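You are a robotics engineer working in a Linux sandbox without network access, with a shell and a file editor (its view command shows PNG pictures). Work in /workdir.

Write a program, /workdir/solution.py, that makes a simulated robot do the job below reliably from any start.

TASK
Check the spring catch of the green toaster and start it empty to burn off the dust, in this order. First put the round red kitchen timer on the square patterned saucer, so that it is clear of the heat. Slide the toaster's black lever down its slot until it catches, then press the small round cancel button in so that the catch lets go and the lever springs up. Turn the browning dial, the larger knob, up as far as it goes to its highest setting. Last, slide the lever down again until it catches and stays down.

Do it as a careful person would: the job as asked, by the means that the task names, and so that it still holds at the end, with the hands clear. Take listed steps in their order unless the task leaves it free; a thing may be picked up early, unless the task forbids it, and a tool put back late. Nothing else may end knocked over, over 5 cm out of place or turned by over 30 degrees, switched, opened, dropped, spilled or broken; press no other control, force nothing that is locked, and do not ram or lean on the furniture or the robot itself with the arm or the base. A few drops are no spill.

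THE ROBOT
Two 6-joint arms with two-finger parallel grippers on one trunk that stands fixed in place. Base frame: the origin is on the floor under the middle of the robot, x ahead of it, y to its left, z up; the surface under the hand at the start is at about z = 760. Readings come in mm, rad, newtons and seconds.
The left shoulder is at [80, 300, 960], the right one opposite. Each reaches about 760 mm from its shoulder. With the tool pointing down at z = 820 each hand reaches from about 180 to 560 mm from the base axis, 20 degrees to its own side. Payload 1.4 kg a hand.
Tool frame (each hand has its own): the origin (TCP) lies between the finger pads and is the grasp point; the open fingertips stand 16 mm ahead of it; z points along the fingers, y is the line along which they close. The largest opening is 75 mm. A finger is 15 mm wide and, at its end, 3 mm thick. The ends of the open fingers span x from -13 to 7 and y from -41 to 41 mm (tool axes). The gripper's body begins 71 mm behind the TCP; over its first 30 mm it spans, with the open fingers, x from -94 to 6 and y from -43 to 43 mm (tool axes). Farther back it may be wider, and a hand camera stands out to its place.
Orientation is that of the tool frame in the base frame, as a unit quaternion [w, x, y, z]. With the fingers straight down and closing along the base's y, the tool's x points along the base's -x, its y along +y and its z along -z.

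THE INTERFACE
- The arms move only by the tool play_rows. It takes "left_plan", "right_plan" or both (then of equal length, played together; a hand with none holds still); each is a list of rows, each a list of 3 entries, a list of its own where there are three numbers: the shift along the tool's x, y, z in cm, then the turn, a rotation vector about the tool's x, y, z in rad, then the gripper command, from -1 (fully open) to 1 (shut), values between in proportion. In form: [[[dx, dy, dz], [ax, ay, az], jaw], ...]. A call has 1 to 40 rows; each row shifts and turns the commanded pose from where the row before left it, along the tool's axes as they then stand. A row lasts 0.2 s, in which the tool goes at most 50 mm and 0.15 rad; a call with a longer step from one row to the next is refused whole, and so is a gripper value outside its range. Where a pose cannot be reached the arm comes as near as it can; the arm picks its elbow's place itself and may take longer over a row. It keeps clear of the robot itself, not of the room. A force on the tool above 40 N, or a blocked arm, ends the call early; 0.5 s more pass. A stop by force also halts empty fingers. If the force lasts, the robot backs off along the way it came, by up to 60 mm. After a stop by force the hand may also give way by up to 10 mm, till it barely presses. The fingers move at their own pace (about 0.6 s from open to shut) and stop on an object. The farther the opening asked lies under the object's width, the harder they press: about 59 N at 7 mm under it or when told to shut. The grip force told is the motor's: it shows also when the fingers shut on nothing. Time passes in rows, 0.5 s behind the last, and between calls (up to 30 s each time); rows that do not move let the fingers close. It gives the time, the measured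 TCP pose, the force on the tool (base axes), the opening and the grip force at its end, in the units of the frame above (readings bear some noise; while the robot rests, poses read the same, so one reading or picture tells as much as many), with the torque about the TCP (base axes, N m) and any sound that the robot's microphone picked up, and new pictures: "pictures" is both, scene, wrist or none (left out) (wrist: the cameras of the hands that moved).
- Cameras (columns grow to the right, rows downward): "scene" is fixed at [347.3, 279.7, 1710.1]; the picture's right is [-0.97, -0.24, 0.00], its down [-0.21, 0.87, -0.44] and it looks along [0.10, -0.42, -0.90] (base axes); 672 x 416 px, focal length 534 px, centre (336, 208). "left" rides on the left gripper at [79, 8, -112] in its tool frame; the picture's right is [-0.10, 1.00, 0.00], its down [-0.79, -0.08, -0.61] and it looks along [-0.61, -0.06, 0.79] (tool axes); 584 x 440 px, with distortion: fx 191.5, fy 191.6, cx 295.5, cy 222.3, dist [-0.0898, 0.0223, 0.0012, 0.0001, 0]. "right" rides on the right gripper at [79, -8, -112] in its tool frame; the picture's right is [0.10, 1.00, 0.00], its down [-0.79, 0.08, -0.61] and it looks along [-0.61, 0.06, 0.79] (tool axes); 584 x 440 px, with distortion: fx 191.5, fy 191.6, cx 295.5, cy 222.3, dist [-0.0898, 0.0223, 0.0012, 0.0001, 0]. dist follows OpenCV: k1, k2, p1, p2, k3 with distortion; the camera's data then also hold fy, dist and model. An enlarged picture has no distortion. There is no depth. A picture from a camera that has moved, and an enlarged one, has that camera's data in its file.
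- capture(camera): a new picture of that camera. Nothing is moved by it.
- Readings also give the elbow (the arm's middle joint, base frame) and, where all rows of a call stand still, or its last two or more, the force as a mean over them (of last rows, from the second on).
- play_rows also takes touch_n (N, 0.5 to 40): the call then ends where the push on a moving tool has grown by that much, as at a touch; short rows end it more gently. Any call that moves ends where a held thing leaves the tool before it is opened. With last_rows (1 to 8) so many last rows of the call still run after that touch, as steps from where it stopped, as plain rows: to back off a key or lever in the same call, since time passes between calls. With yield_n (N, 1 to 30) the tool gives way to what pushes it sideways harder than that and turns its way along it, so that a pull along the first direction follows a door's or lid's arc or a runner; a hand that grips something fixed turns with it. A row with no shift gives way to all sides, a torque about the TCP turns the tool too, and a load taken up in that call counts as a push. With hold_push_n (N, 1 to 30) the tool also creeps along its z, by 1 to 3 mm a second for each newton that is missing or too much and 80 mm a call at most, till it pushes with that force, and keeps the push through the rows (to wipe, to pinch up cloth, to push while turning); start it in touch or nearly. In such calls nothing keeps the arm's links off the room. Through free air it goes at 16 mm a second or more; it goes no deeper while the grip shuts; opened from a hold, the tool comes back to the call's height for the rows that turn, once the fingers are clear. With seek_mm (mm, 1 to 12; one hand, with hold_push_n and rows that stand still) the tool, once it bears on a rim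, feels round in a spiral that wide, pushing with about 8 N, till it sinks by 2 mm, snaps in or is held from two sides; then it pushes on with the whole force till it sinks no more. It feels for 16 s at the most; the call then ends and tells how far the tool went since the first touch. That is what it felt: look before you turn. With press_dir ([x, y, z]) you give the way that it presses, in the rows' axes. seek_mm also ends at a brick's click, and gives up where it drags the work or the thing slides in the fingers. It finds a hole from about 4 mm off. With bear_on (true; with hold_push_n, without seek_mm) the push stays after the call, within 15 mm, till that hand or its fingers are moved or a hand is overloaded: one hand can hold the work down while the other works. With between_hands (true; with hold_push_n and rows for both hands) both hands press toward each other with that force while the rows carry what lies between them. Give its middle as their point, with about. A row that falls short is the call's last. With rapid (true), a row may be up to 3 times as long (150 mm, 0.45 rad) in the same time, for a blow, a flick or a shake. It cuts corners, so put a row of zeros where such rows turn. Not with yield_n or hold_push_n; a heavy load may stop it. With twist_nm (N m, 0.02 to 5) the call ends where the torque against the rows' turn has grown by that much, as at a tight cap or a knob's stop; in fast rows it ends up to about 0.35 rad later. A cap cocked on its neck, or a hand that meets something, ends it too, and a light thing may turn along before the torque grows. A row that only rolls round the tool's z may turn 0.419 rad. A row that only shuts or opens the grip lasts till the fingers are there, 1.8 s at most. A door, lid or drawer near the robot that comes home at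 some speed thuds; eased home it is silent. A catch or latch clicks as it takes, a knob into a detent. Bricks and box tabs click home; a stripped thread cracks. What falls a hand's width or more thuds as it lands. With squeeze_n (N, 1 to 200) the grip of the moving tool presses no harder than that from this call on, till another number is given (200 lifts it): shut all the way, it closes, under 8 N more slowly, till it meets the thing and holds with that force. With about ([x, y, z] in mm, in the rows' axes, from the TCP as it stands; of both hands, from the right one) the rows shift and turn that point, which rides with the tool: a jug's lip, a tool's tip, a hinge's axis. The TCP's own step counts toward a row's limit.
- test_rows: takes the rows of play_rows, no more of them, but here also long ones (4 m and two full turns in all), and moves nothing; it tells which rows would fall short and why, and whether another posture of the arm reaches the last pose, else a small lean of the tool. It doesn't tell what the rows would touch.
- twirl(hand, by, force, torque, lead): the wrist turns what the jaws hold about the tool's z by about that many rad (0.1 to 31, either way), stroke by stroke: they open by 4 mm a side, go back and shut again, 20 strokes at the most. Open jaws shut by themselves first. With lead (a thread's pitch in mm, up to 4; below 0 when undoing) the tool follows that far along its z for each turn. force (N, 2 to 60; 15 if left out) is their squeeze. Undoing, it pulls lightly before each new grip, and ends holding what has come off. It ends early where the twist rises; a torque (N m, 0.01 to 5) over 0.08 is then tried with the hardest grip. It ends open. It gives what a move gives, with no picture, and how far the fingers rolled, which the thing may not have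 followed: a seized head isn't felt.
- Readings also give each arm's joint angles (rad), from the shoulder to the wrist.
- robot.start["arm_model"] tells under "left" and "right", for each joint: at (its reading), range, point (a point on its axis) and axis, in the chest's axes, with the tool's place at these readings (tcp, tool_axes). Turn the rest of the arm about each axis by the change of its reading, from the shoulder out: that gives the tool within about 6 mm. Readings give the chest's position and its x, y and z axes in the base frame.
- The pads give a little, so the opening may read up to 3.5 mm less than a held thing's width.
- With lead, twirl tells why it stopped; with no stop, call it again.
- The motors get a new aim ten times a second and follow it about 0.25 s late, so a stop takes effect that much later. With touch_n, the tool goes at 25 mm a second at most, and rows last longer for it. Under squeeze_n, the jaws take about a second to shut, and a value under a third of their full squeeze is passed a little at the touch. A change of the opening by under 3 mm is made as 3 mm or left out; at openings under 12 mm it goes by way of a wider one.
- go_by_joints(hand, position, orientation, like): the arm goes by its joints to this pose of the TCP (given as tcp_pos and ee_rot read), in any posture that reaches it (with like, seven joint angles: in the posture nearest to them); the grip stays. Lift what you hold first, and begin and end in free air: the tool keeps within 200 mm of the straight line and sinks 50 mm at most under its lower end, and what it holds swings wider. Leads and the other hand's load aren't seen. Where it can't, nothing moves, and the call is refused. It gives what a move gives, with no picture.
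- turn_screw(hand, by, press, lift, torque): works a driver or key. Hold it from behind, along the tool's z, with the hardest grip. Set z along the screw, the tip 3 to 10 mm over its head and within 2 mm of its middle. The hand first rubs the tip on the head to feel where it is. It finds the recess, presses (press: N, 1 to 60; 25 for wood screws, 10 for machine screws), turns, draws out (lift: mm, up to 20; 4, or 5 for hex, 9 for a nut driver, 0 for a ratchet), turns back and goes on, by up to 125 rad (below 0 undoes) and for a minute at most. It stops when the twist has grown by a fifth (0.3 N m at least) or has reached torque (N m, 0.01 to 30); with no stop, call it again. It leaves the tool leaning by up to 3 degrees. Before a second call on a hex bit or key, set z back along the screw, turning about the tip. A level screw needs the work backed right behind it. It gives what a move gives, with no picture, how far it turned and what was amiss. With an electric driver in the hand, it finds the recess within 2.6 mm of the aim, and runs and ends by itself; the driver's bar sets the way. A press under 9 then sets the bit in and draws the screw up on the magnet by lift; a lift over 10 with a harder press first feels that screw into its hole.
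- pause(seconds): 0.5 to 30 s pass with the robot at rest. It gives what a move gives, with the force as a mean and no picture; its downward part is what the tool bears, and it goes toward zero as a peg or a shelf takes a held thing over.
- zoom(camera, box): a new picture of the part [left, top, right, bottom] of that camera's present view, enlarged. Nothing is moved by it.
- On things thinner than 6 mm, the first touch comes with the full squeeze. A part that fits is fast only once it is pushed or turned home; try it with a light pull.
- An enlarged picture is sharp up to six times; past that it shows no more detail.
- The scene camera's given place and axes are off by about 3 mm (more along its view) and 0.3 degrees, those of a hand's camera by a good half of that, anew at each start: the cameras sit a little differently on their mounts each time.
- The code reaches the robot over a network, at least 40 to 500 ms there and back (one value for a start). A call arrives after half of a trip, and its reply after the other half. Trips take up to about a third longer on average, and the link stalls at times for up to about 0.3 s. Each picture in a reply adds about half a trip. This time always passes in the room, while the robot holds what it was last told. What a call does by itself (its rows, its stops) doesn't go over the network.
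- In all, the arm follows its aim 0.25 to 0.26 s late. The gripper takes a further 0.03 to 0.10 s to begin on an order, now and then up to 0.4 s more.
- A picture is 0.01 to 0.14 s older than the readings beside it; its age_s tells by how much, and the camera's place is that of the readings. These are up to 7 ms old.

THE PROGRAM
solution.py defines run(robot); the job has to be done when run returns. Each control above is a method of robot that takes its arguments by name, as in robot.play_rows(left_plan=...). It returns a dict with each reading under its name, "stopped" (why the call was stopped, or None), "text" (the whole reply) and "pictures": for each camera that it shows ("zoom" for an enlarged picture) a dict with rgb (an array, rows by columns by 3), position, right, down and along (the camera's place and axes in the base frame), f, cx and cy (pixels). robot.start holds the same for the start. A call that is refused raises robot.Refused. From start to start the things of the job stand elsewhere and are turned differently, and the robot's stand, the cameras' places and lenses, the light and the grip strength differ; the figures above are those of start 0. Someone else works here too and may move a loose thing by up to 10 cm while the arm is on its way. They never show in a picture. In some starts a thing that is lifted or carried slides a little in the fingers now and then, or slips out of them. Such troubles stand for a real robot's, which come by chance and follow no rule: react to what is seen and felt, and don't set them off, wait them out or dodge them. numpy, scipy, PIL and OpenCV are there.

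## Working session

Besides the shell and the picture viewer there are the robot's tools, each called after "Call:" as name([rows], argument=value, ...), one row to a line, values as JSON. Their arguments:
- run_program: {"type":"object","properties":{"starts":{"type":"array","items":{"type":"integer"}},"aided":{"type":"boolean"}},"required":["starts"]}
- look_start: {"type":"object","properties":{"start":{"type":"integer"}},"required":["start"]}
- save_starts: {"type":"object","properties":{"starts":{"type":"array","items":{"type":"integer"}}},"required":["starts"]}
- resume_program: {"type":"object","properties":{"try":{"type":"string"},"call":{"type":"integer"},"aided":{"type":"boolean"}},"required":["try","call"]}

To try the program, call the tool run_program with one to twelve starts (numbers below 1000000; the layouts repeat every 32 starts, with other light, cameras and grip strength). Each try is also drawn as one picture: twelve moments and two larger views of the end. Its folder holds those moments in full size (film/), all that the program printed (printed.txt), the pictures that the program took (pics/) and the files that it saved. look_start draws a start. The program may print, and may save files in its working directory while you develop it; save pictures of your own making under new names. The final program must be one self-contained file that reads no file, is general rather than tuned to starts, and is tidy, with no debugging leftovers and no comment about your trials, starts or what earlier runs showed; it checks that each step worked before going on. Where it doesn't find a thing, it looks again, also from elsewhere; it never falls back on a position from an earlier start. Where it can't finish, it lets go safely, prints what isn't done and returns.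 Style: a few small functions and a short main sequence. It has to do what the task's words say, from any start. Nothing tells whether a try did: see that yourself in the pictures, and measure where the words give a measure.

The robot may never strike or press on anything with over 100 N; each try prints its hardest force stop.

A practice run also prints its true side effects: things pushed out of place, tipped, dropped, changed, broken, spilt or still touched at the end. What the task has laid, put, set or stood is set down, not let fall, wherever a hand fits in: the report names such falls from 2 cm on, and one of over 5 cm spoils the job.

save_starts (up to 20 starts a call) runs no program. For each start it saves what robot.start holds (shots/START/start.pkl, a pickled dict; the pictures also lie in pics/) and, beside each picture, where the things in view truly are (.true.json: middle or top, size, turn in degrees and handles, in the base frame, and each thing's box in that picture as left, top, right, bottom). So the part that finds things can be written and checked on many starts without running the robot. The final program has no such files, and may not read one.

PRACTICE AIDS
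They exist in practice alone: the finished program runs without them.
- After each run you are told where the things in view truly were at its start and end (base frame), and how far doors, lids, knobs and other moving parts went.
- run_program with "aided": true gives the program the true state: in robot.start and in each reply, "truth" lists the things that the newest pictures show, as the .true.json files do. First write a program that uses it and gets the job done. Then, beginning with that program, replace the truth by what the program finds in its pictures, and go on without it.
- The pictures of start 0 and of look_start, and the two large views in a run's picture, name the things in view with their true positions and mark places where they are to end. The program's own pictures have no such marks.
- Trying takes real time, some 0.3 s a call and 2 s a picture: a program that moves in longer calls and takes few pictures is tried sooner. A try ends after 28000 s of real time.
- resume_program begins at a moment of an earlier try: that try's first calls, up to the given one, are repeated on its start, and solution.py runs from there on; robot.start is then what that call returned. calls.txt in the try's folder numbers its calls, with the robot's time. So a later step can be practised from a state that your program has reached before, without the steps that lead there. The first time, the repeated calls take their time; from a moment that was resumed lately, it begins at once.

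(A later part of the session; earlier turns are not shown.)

View /tmp/o.png

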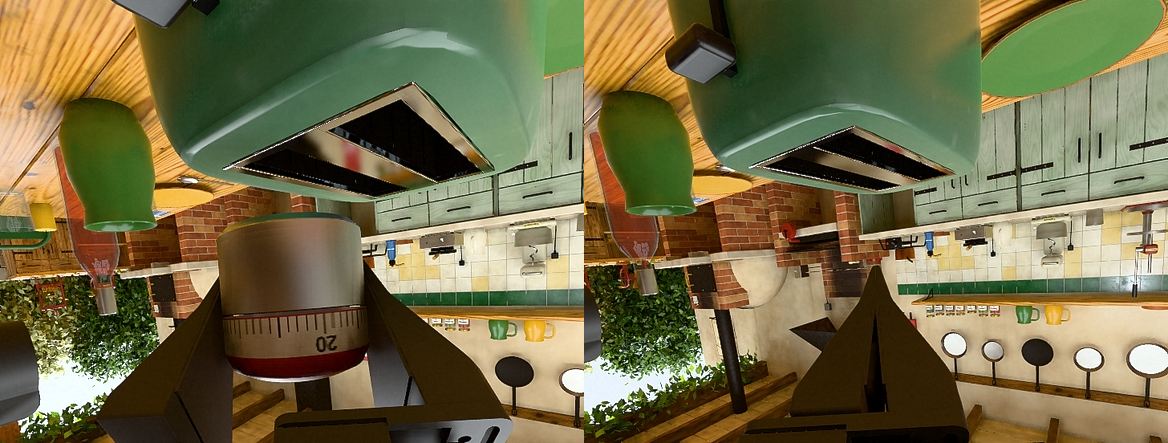

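```bash
cd /workdir && cmp solution.py dev/final_032.py && echo same && wc -l solution.py && ls runs | tail -15 && cat solution.py
```

```text
same
621 solution.py
031_start159
032_start1000
032_start1001
032_start1002
032_start1003
032_start1004
032_start1005
032_start1006
032_start1007
032_start1008
032_start1009
032_start1010
032_start1011
033_start1001
034_start1001
"""Put the kitchen timer on the saucer, test the toaster's catch and start it at full browning.

Lengths are in mm and angles in degrees. The scene camera finds things to about a centimetre;
before each contact the hand's own camera corrects where the hand stands relative to the thing.
"""
from collections import namedtuple
from contextlib import suppress

import cv2
import numpy as np
from scipy.optimize import least_squares
from scipy.spatial.transform import Rotation

X, Y, Z = np.eye(3)
TABLE = 760.0
TOASTER_HEIGHT, TIMER_RADIUS, SAUCER_FLOOR, SAUCER_RIM = 190.0, 31.0, 4.0, 16.0

# The grasp point, the end of the fingers and the wrist, in the tool frame.
TCP, NOSE, WRIST = np.zeros(3), np.array([-5.0, 0, 16]), np.array([-43.4, 0, -240.5])
WRIST_REACH = 498

# The toaster's frame stands on the table under the middle of its control face, x pointing into it.
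DIAL, BUTTON, LEVER_GRIP = np.array([0, -30.0, 38]), np.array([0, 30.0, 38]), np.array([-9.0, 0, 156])
DIAL_HEIGHT, DIAL_STOP, LEVER_CATCH, LEVER_TRAVEL = 10.5, 250, 57, 76


class Unfinished(Exception):
    """A step could not be done."""


# ---------------------------------------------------------------- geometry and shapes

def turn(degrees):
    """Rotation matrix of a rotation vector."""
    return Rotation.from_rotvec(degrees, degrees=True).as_matrix()


def rotation_vector(matrix):
    return Rotation.from_matrix(matrix).as_rotvec(degrees=True)


def aim(yaw, pitch):
    """Tool axes with the fingers closing level and pointing `pitch` below the horizontal."""
    return turn(yaw * Z) @ turn((pitch + 90) * Y)


def pitch_of(axes):
    return np.degrees(np.arcsin(-axes[2, 2]))


class Frame(namedtuple("Frame", "origin axes")):
    """Called, it takes points from its own axes to the outer ones; `local` takes them back."""

    def __call__(self, points):
        return points @ self.axes.T + self.origin

    def local(self, points):
        return (points - self.origin) @ self.axes


def block(xs, ys, zs):
    return np.array([[x, y, z] for x in xs for y in ys for z in zs], float)


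def rounded(corners, radius):
    return np.vstack([corners + radius * way / np.linalg.norm(way) for way in block(*[[-1, 0, 1]] * 3) if way.any()])


def arc(radius, z, first=0, last=360):
    angles = np.radians(np.linspace(first, last, 33))
    return np.column_stack([radius * np.cos(angles), radius * np.sin(angles), np.full(33, z)])


def knob(at, radius, height):
    return at + np.vstack([arc(radius, 0), arc(radius, height - 1), arc(radius - 1, height)]) @ turn(-90 * Y).T


def whole(points):
    return np.ones(len(points), bool)


# An edge is a curve, or with `solid` the outline of a convex body as far as `solid(points)` holds.
# `colour` weighs how the logarithms of red, green and blue inside it exceed those outside.
# It counts as seen where more than `share` of it shows that contrast.
Edge = namedtuple("Edge", "points colour solid share", defaults=[None, 0.6])
ANY, DARK, LIGHT = np.array([[0, 0, 0], [-1, 0, 0], [0, 0, 1]])
RED, WHITE, NOT_GREEN, GLOSSY = np.array([[0.5, -0.5, 0], [-0.7, 0, 1], [1, -1.5, 0], [0.8, -1.5, 0.45]])

HANDLE = rounded(block([-21, -9], [-15, 15], [154, 160]), 3)
PANEL = {"dial": Edge(knob(DIAL, 11.2, DIAL_HEIGHT), NOT_GREEN, whole),
         "button": Edge(knob(BUTTON, 6.2, 4), NOT_GREEN, whole),
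         "slot": Edge(block([-0.5], [-3.5, 3.5], [72.5, 165]), NOT_GREEN, lambda p: p[:, 2] < 145),
         "plinth": Edge(block([-1], [45, -14], [17]), NOT_GREEN),
         "lever up": Edge(HANDLE, GLOSSY, whole),
         "lever down": Edge(HANDLE - LEVER_TRAVEL * Z, GLOSSY, whole)}
TIMER = {"scale bottom": Edge(arc(TIMER_RADIUS, 35.5, 255, 105), LIGHT),
         "scale top": Edge(arc(TIMER_RADIUS, 50.5, 255, 105), RED),
         "left": Edge(block([-5.5], [30.5], [3, 50]), ANY),
         "right": Edge(block([-5.5], [-30.5], [3, 50]), ANY)}
SAUCER = {"rim": Edge(np.vstack([corner + arc(9, SAUCER_RIM) for corner in block([-53.5, 53.5], [-53.5, 53.5], [0])]),
                      WHITE, whole, share=0.75)}


# ---------------------------------------------------------------- pictures

class View:
    """A picture as logarithms of its colours, which hardly depend on exposure, with its camera."""

    def __init__(self, picture):
        self.image = np.log(cv2.GaussianBlur(picture["rgb"].astype(np.float32), (0, 0), 1.0) + 8)
        self.camera = Frame(np.array(picture["position"]), np.array([picture[k] for k in ("right", "down", "along")]).T)
        self.focal, self.centre = picture["f"], np.array([picture["cx"], picture["cy"]]) - 0.5

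    def project(self, points):
        local = self.camera.local(points)
        return local[..., :2] / np.maximum(local[..., 2:], 1) * self.focal + self.centre

    def colours(self, pixels):
        """Colours at a two-dimensional array of pixels, NaN where nothing is seen."""
        return cv2.remap(self.image, pixels.astype(np.float32), None, cv2.INTER_LINEAR, borderValue=[np.nan] * 3)

    def hide(self, points):
        cv2.fillConvexPoly(self.image, cv2.convexHull(self.project(points).astype(np.int32)), [np.nan] * 3)

    def contrast(self, pixels, normals, colours):
        step = self.colours(pixels - normals) - self.colours(pixels + normals)
        return np.where(colours.any(1), (step * colours).sum(2), abs(step).mean(2))

    def trace(self, shape, place):
        """Points along a shape's edges, with their normals in the picture, colours and edge numbers."""
        traces = []
        for number, edge in enumerate(shape.values()):
            points, pixels = edge.points, self.project(place(edge.points))
            if edge.solid:
                hull = cv2.convexHull(pixels.astype(np.float32), returnPoints=False).ravel()
                points, pixels = points[np.r_[hull, hull[0]]], pixels[np.r_[hull, hull[0]]]
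            sides = np.diff(pixels, axis=0)
            length = np.r_[0, np.cumsum(np.linalg.norm(sides, axis=1))]
            at = np.linspace(0, length[-1], int(np.clip(length[-1] / 3, 8, 200)))[1:-1]
            sides = sides[np.searchsorted(length, at) - 1]
            normals = sides[:, ::-1] * [1, -1] / np.linalg.norm(sides, axis=1)[:, None]
            points = np.column_stack([np.interp(at, length, coordinate) for coordinate in points.T])
            keep = (edge.solid or whole)(points)
            traces.append((points[keep], normals[keep], np.tile(edge.colour, (keep.sum(), 1)), np.full(keep.sum(), number)))
        return [np.concatenate(column) for column in zip(*traces)]

    def slide(self, pixels, normals, colours, search):
        """The outline, moved by up to `search` pixels and a little scaled and rolled, where it has the most contrast."""
        middles = pixels.mean(0) + np.mgrid[-search:search + 1:3, -search:search + 1:3].reshape(2, -1).T[:, None]
        matches = []
        for warp in [scale * turn(roll * Z)[:2, :2] for scale in (1, 0.93, 1.07) for roll in (0, -4, 4)]:
            outlines = (pixels - pixels.mean(0)) @ warp + middles
            scores = np.nan_to_num(self.contrast(outlines, 4 * normals, colours)).clip(-0.4, 0.4).sum(1)
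            matches.append((scores.max(), outlines[scores.argmax()].copy()))
        return max(matches, key=lambda match: match[0])[1]

    def fit(self, shape, place, spread, search):
        """Parameters x, expected within `spread`, at which place(x, points) lays a shape on the picture's edges.

        Looks up to `search` pixels around. Also gives the names of the edges that were seen.
        """
        x = np.zeros(len(spread))
        points, normals, colours, numbers = self.trace(shape, lambda p: place(x, p))
        found = self.slide(self.project(place(x, points)), normals, colours, search)
        for window in (9, 5, 3, 2):
            probes = found + np.arange(-window, window + 0.1, 0.25)[:, None, None] * normals
            steps = np.nan_to_num(self.contrast(probes, 1.5 * normals, colours))
            found, clear = probes[steps.argmax(0), np.arange(len(points))], steps.max(0) > 0.12

            def misfit(x):
                off = ((self.project(place(x, points)) - found) * normals).sum(1)[clear]
                return np.r_[0.7 * np.arcsinh(off / 0.7), x / spread]

            x = least_squares(misfit, x).x
            points, normals, colours, numbers = self.trace(shape, lambda p: place(x, p))
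            found = self.project(place(x, points))
        steps = self.contrast(found[None], 2 * normals, colours)[0]
        hits, visible = (np.bincount(numbers, count, len(shape)) for count in (steps > 0.12, ~np.isnan(steps)))
        return x, {name for name, share in zip(shape, hits / np.maximum(visible, 10)) if share > shape[name].share}

    def match(self, colour, level, depth, yaws):
        """Best score and frame of a flat figure at a height that has a colour inside and lacks it outside.

        `depth(x, y)` is how far a point lies inside the figure; `colour(r, g, b)` is positive for that colour.
        """
        grid = np.mgrid[200:950:2, -550:550:2, level:level + 1].transpose(1, 2, 3, 0)[:, :, 0]
        plan = np.nan_to_num(np.clip(10 * colour(*cv2.split(self.colours(self.project(grid)))), -1, 1))
        around = np.mgrid[-130:131:2, -130:131:2].transpose(1, 2, 0)
        matches = []
        for yaw in yaws:
            inset = depth(*cv2.split(around @ turn(yaw * Z)[:2, :2]))
            inside, outside = abs(inset - 6) < 6, abs(inset + 6) < 6
            scores = cv2.filter2D(plan, -1, inside / inside.sum() - outside / outside.sum(), borderType=cv2.BORDER_CONSTANT)
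            matches.append((scores.max() / 2, Frame(grid.reshape(-1, 3)[scores.argmax()], turn(yaw * Z))))
        return max(matches, key=lambda match: match[0])


def find_toaster(view):
    """The toaster, by the steel slot plate within its green top. Its controls are on the end nearer the robot."""
    score, plate = view.match(lambda r, g, b: np.minimum(g - r - 0.1, g - b + 0.08), TABLE + TOASTER_HEIGHT,
                              lambda x, y: np.maximum(abs(x) - 92, abs(y) - 52), range(-90, 90, 2))
    return Frame(plate(np.array([-135, 0, -TOASTER_HEIGHT])), plate.axes) if score > 0.3 else None


def find_saucer(view):
    """The saucer, by its white square rim."""
    score, rim = view.match(lambda r, g, b: np.minimum(0.38 - abs(r - b), b - 4.5), TABLE + SAUCER_RIM,
                            lambda x, y: 62 - np.maximum(abs(x), abs(y)), range(-45, 45, 3))
    return Frame(rim.origin - SAUCER_RIM * Z, rim.axes) if score > 0.6 else None


def find_timer(view):
    """The foot of the timer, by its round red cap, whose size tells whether it is on the toaster or below."""
    cap = 52
    matches = [view.match(lambda r, g, b: r - np.maximum(g, b) - 0.8, level + cap,
                          lambda x, y: TIMER_RADIUS - np.hypot(x, y), [0]) for level in (TABLE + TOASTER_HEIGHT, TABLE)]
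    score, top = max(matches, key=lambda match: match[0])
    return top.origin - cap * Z if score > 0.65 else None


# ---------------------------------------------------------------- the hands

Sighting = namedtuple("Sighting", "view seen")


class Hand:
    """An arm with its gripper. Its pose is the motors' reading, corrected by what its camera last saw."""

    def __init__(self, robot, side):
        self.robot, self.side, self.jaw = robot, side, -1.0
        self.shoulder = np.array([60.0, 300 if side == "left" else -300, 960])
        self.shift, self.twist, self.mount = np.zeros(3), np.eye(3), np.zeros(3)  # corrections of hand and camera
        self.lead = np.zeros(6)  # shift and turn of the commanded wrist from the measured one
        self.load = None  # the frame of the gripped timer in the tool's
        self.note(robot.start)
        self.home = self.reading

    def note(self, reply):
        rotation = Rotation.from_quat(np.roll(reply[self.side + "_ee_rot"], -1))
        self.reading = Frame(np.array(reply[self.side + "_tcp_pos"]), rotation.as_matrix())
        self.gap, self.force = reply[self.side + "_finger_gap"], np.array(reply[self.side + "_contact_force"])
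        self.stopped, self.heard = reply.get("stopped"), "heard" in reply.get("text", "")

    @property
    def pose(self):
        return Frame(self.reading.origin + self.shift, self.twist @ self.reading.axes)

    def reach(self, point):
        """Yaw from the shoulder to a point, and the steepest pitch up to 45 at which the arm gets there."""
        out = point - self.shift - self.shoulder
        yaw = np.degrees(np.arctan2(out[1], out[0]))
        for pitch in range(45, -11, -1):
            wrist = out - self.twist.T @ aim(yaw, pitch) @ -WRIST - 20 * turn(yaw * Z) @ X
            if np.linalg.norm(wrist) < WRIST_REACH:
                break
        return yaw, pitch

    def follow(self, poses, lead=None, **options):
        """Command a path from the present pose on, while the command's lead over the tool changes to `lead`."""
        lead, commands = self.lead if lead is None or self.stopped else lead, []
        for pose, ahead in zip([self.pose] + poses, np.linspace(self.lead, lead, len(poses) + 1)):
            axes = pose.axes @ turn(ahead[3:])
            commands.append(Frame(pose(WRIST) + ahead[:3] - axes @ WRIST, axes))
        rows = [[(old.local(new.origin) / 10).tolist(), np.radians(rotation_vector(old.axes.T @ new.axes)).tolist(), self.jaw]
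                for old, new in zip(commands, commands[1:])]
        self.note(self.robot.play_rows(**{self.side + "_plan": rows}, pictures="none", **options))
        goal = self.pose if self.stopped else commands[-1]
        self.lead = np.r_[goal(WRIST) - self.pose(WRIST), rotation_vector(self.pose.axes.T @ goal.axes)]

    def step(self, to, axes, point=TCP, pace=25, lead=None):
        """Command the straight move that would bring a point of the tool to a place."""
        start = self.pose
        shift, swing = to - axes @ point - start.origin, rotation_vector(axes @ start.axes.T)
        rows = np.ceil(max(np.linalg.norm(shift) / pace, np.linalg.norm(swing) / 6, 1 if lead is None else 10))
        parts = np.linspace(0, 1, int(min(rows, 40)) + 1)[1:]
        self.follow([Frame(start.origin + shift * part, turn(swing * part) @ start.axes) for part in parts], lead)

    def move(self, to, axes, point=TCP, within=8, pace=25):
        """Step until the soft joints have let the point come near enough, or the arm is stopped."""
        for _ in range(5):
            self.step(to, axes, point, pace)
            if self.stopped or np.linalg.norm(self.pose(point) - to) < within:
                break

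    def set_gap(self, gap):
        """Have the fingers go to this opening during the next move."""
        self.jaw = 1 - gap / 37.5

    def grip(self, gap, squeeze=200):
< truncated lines 308-311 >
... view(self, box):
        view = View(self.robot.zoom(camera=self.side, box=list(box))["pictures"]["zoom"])
        view.camera = Frame(self.pose(self.reading.local(view.camera.origin) + self.mount), self.twist @ view.camera.axes)
        return view

    def view_past_fingers(self):
        view, half = self.view((165, 50, 425, 300)), self.gap / 2
        finger = np.vstack([block([7, -9], [half - 2, half + 5], [19]), block([9, -94], [half - 2, half + 30], [-60])])
        for side in (-1, 1):
            view.hide(self.pose(finger * [1, side, 1]))
        if self.holds_timer:
            view.hide(self.pose(self.load(np.vstack([arc(TIMER_RADIUS + 4, z) for z in (-4, 60)]))))
        return view

    def calibrate(self):
        """Learn how the camera sits on its mount from where it sees the open fingertips."""
        half = self.gap / 2 + 0.6
        tip = np.vstack([block([5.8, -5], [half, half + 2.8], [16]), block([4.9, -19], [half], [0]), [[4.9, half + 6.5, 0]]])
        tips = {side: Edge(tip * [1, side, 1], DARK, lambda p: p[:, 2] > 2, share=0.8) for side in (-1, 1)}
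        offset, seen = self.view((205, 120, 385, 270)).fit(tips, lambda x, p: self.pose(p - x), np.full(3, 3.0), 15)
        if len(seen) == 2:
            self.mount = self.mount + offset

    def sight(self, frame, shape, needed, wide=False):
        """Correct the hand's pose by a shape in view, if its needed edges are seen.

        A wide look is the first at a thing; where it fails, the earlier corrections are dropped.
        """
        view, pose = self.view_past_fingers(), self.pose
        spread, search = (np.array([15, 15, 15, 4, 4, 2]), 120) if wide else (np.array([4, 4, 4, 1.5, 1.5, 1]), 30)
        x, seen = view.fit(shape, lambda x, p: (frame(p) - pose.origin - x[:3]) @ turn(x[3:]) + pose.origin, spread, search)
        if not needed <= seen or (abs(x) > 4 * spread).any():
            if wide:
                self.shift, self.twist = np.zeros(3), np.eye(3)
            return None
        self.shift, self.twist = self.shift + x[:3], turn(x[3:]) @ self.twist
        view.camera = Frame(self.pose(pose.local(view.camera.origin)), turn(x[3:]) @ view.camera.axes)
        return Sighting(view, seen)

    @property
    def holds_timer(self):
        return self.load is not None and self.jaw == 1 and -8 < self.gap - 2 * TIMER_RADIUS < 4

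    def park(self):
        """Back away and clear the work place, keeping a held timer upright and letting go of anything else."""
        if np.linalg.norm(self.reading.origin - self.home.origin) < 30:
            return
        if self.holds_timer:
            to, axes = self.home.origin + [70, 0, 70], aim(0, pitch_of(self.pose.axes))
        else:
            to, axes = self.home.origin + self.shift, self.twist @ self.home.axes
            self.grip(75)
        self.move(self.pose(-70 * Z), self.pose.axes, within=12, pace=15)
        self.move(to, axes, within=25)


def nearer(hands, frame):
    return min(hands, key=lambda hand: np.linalg.norm(frame.origin - hand.shoulder))


def park(hands):
    for hand in hands:
        hand.park()


def views(hands):
    """The scene camera's view, then again with the arms out of its way, then each free hand's view from above."""
    for _ in range(2):
        yield View(hands[0].robot.capture(camera="scene")["pictures"]["scene"])
        park(hands)
    for hand in hands:
        if not hand.holds_timer:
            side = np.sign(hand.shoulder[1])
            hand.move(np.array([470, 50 * side, 1120]), aim(-27 * side, 52) @ turn(105 * side * Z), within=25)
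            view = hand.view((40, 0, 544, 380))
            hand.park()
            yield view


def look_for(find, hands):
    for view in views(hands):
        found = find(view)
        if found is not None:
            return found
    raise Unfinished("the " + find.__name__.split("_")[1] + " was not found")


# ---------------------------------------------------------------- the timer

def pick_timer(hand, foot):
    """Grip the timer from the side and lift it, if the hand's camera finds it where expected."""
    waist = foot + 28 * Z
    yaw, pitch = hand.reach(waist)
    for distance, wide in ((95, True), (50, False)):
        hand.move(waist, aim(yaw, pitch), distance * Z, within=15 if wide else 4)
        if not hand.sight(Frame(foot, turn(yaw * Z)), TIMER, {"scale bottom", "scale top"}, wide):
            return
        yaw, pitch = hand.reach(waist)
    axes = aim(yaw, pitch)
    hand.move(waist, axes, 18 * Z, within=2, pace=12)
    hand.move(waist, axes, within=2.5, pace=8)
    hand.grip(0, squeeze=35)
    hand.load = Frame(hand.pose.local(foot) * [1, 0, 1], axes.T)
    if hand.holds_timer:
        hand.move(waist + 45 * Z, aim(yaw, min(pitch, hand.reach(waist + 50 * Z)[1])), within=20, pace=10)


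def placing_axes(hand, saucer):
    """Tool axes within reach that keep the timer as upright as they can with the camera clear of the table."""
    yaw, steepest = hand.reach(saucer(34 * Z))
    return aim(yaw, min(steepest, max(pitch_of(hand.load.axes.T), 31)))


def carry(hand, saucer):
    """Swing the timer round the shoulder, clear of the toaster, and toward the saucer. Tells whether it saw the saucer."""
    hand.shift = hand.shift.clip(-25, 25)  # more than that is not the hand's error: the timer had been moved
    yaw, _ = hand.reach(saucer.origin)
    outward, here = turn(yaw * Z) @ X, hand.pose.origin
    far, near = (saucer.origin + height * (Z - 0.7 * outward) for height in (130, 90))
    radius = min(np.hypot(*(point - hand.shoulder)[:2]) for point in (here, far))
    beside = (hand.shoulder + radius * outward) * [1, 1, 0] + here[2] * Z
    hand.move(beside, aim(yaw, min(pitch_of(hand.load.axes.T), hand.reach(beside)[1])), within=25)
    for lookout, wide in ((far, True), (near, False)):
        if not hand.holds_timer:
            return False
        hand.move(lookout, placing_axes(hand, saucer), within=15 if wide else 8)
        if not hand.sight(saucer, SAUCER, {"rim"}, wide):
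            return False
    return True


def set_down(hand, saucer):
    """Lower the timer slowly, aiming a little under the saucer's floor so that the soft arm rests it there."""
    axes = placing_axes(hand, saucer)
    spot = saucer(SAUCER_FLOOR * Z) + TIMER_RADIUS * np.linalg.norm((axes @ hand.load.axes @ Z)[:2]) * Z
    hand.move(spot + 25 * Z, axes, hand.load.origin, within=4, pace=15)
    if hand.holds_timer:
        hand.step(spot - 16 * Z - 5 * axes @ Z * [1, 1, 0], axes, hand.load.origin, pace=5)


def deliver(hand, saucer, hands):
    """Set the timer on the saucer, or where the saucer was last seen if it is not found again."""
    for _ in range(3):
        if carry(hand, saucer) or not hand.holds_timer:
            break
        with suppress(Unfinished):
            saucer = look_for(find_saucer, hands)
    else:
        carry(hand, saucer)
    if hand.holds_timer:
        set_down(hand, saucer)


def put_timer_on_saucer(hands):
    """Move the timer until it is seen standing in the middle of the saucer."""
    for _ in range(6):
        foot, saucer = look_for(find_timer, hands), look_for(find_saucer, hands)
        if np.linalg.norm(foot - saucer.origin) < 22:
            return
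        hand = nearer(hands, saucer)
        pick_timer(hand, foot)
        if hand.holds_timer:
            deliver(hand, saucer, hands)
        hand.grip(75)
        hand.park()
    raise Unfinished("the timer would not stay on the saucer")


# ---------------------------------------------------------------- the toaster

class Controls:
    """The toaster's controls, worked by the nearer hand."""

    def __init__(self, hands):
        self.hands, self.hand, self.toaster, self.sighting = hands, None, None, None

    def tool(self, roll=0, pitch=30):
        """Tool axes that face the panel."""
        return self.toaster.axes @ turn(roll * X) @ aim(0, pitch)

    def go(self, place, axes, point=NOSE, **options):
        self.hand.move(self.toaster(np.array(place)), axes, point, **options)

    def where(self, point):
        return self.toaster.local(self.hand.pose(point))

    def look(self, wide=False):
        self.sighting = self.hand.sight(self.toaster, PANEL, {"dial", "button"}, wide)
        return self.sighting

    def look_from(self, place, wide=False):
        self.hand.set_gap(75)
        self.go(place, self.tool(pitch=35), within=15 if wide else 8)
        return self.look(wide)

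    def survey(self):
        """Stand back and tell which parts of the panel are seen; find the toaster anew where the last look failed."""
        for _ in range(4):
            if not self.sighting:
                self.toaster = look_for(find_toaster, self.hands)
                self.hand = self.hand or nearer(self.hands, self.toaster)
                self.look_from([-120, 0, 150], wide=True)
            if self.sighting and self.look_from([-60, 0, 135]):
                return self.sighting.seen
        raise Unfinished("the toaster's controls were not found")

    def pull_lever(self, slant):
        """Push the gripped lever to the end of its slot, gently where it snaps into the catch.

        The soft wrist keeps its aim only if it also pushes inward, with `slant` times that force.
        """
        hand, axes, slack = self.hand, self.hand.pose.axes, self.hand.lead
        top = self.where(NOSE)[2]
        for _ in range(40):
            tip, (inward, sideways, down) = self.where(NOSE), hand.force @ self.toaster.axes * [-1, -1, 1]
            stride = 3.5 if abs(top - tip[2] - LEVER_CATCH) < 9 else 9
            hand.step(self.toaster(tip + [0.4 * (slant * down - inward), -0.6 * sideways, -stride]), axes, NOSE, pace=5)
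            height = self.where(NOSE)[2]
            if hand.stopped or hand.force[2] > 32 or (top - height > LEVER_TRAVEL - 8 and tip[2] - height < 2):
                break
        hand.follow([hand.pose] * 6, slack)

    def latch_lever(self):
        """Grip the lever by its sides and push it down until it is seen to stay there."""
        self.survey()
        hand, axes = self.hand, self.tool(pitch=38)
        for slant in (0.45, 0.45, 0.6, 0.7):
            hand.set_gap(62)
            self.go(LEVER_GRIP - 30 * X, axes, within=4)
            if self.look():
                self.go(LEVER_GRIP, axes, within=2.5, pace=8)
                hand.grip(0)
                if hand.gap > 25:
                    self.pull_lever(slant)
                hand.grip(62)
                self.go(self.where(NOSE) - 40 * X, axes, within=15)
            if "lever down" in self.survey():
                return
        raise Unfinished("the lever did not stay down")

    def push_button(self, axes, limit):
        """Creep on to the button until a sound is heard or the force reaches `limit`, then draw back."""
        hand, slack = self.hand, self.hand.lead
        for _ in range(limit):
            tip = self.where(NOSE)
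            hand.step(self.toaster(tip + (BUTTON - tip) * [0, 0.6, 0.6] + 3 * X), axes, NOSE)
            if hand.heard or hand.stopped or self.where(NOSE)[0] > 3 or np.linalg.norm(hand.force) > limit:
                break
        hand.step(self.toaster(BUTTON - 45 * X), axes, NOSE, lead=slack)

    def press_cancel(self):
        """Press the button with the shut fingers, harder each time, until the lever is seen to be up."""
        axes = self.tool(roll=-25)
        for limit in (14, 22, 32):
            self.hand.set_gap(0)
            self.go(BUTTON + [-32, 0, 20], axes, within=4)
            if self.look():
                self.go(BUTTON - 22 * X, axes, within=3, pace=12)
                self.go(BUTTON - 13 * X, axes, within=1.5, pace=5)
                self.push_button(axes, limit)
            if "lever up" in self.survey():
                return
        raise Unfinished("the lever did not spring up")

    def dial_angle(self):
        """Where the white mark on the dial points, clockwise from the top."""
        angles = np.arange(-55, 305)
        spokes = np.outer(np.cos(np.radians(angles)), Z) - np.outer(np.sin(np.radians(angles)), Y)
        points = self.toaster(DIAL - DIAL_HEIGHT * X + np.arange(5, 10)[:, None, None] * spokes)
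        light = self.sighting.view.colours(self.sighting.view.project(points))[..., 2].mean(0)
        angle = np.median(angles[light > (np.nanmax(light) + np.nanmedian(light)) / 2])
        return angle

    def twist_dial(self, stroke, squeeze):
        """Grip the dial, roll the hand clockwise about its axis and let go."""
        hand = self.hand
        hand.grip(0, squeeze)
        pivot, start = self.toaster(DIAL), hand.pose
        rolls = [turn(roll * self.toaster.axes @ X) for roll in np.linspace(0, stroke, 11)[1:]]
        hand.follow([Frame(pivot + roll @ (start.origin - pivot), roll @ start.axes) for roll in rolls])
        hand.grip(40)

    def turn_dial_up(self):
        """Turn the dial in strokes until its mark is at the end of the scale and has not followed the hand beyond."""
        hand, axes, target = self.hand, self.tool(roll=20), DIAL - 3 * turn(20 * X) @ Z
        squeeze, angle, stroke = 15, 0, 0
        hand.set_gap(40)
        self.go(target + [-45, 0, 15], axes)
        self.look()
        for _ in range(12):
            self.go(target - 18 * X, axes, within=2, pace=12)
            if not self.look():
                self.survey()
                continue
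            before, angle = angle, self.dial_angle()
            if angle > DIAL_STOP - 8 and before + stroke > DIAL_STOP + 10:
                self.go(target + [-45, 0, 15], axes)
                return
            if angle - before < stroke / 3:
                squeeze = min(2 * squeeze, 60)
            stroke = np.clip(DIAL_STOP + 15 - angle, 15, 40)
            self.go(target - 3 * X, axes, within=1.5, pace=5)
            self.twist_dial(stroke, squeeze)
            self.go(target - 18 * X, hand.pose.axes, within=5, pace=8)
        raise Unfinished("the dial did not reach its highest setting")


# ---------------------------------------------------------------- the job

def run(robot):
    hands = [Hand(robot, "right"), Hand(robot, "left")]
    controls = Controls(hands)
    steps = [("put the timer on the saucer", lambda: put_timer_on_saucer(hands)),
             ("try the catch", controls.latch_lever),
             ("press the cancel button", controls.press_cancel),
             ("turn the dial up", controls.turn_dial_up),
             ("start the toaster", controls.latch_lever),
             ("take the hands away", lambda: park(hands)),
             ("see that the timer is still on the saucer", lambda: put_timer_on_saucer(hands))]
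    try:
        for hand in hands:
            hand.calibrate()
        while steps:
            steps[0][1]()
            steps.pop(0)
    except (Unfinished, robot.Refused) as reason:
        print(f"Stopped: {reason}. Not done:", ", ".join(name for name, _ in steps))
        with suppress(robot.Refused):
            park(hands)
```

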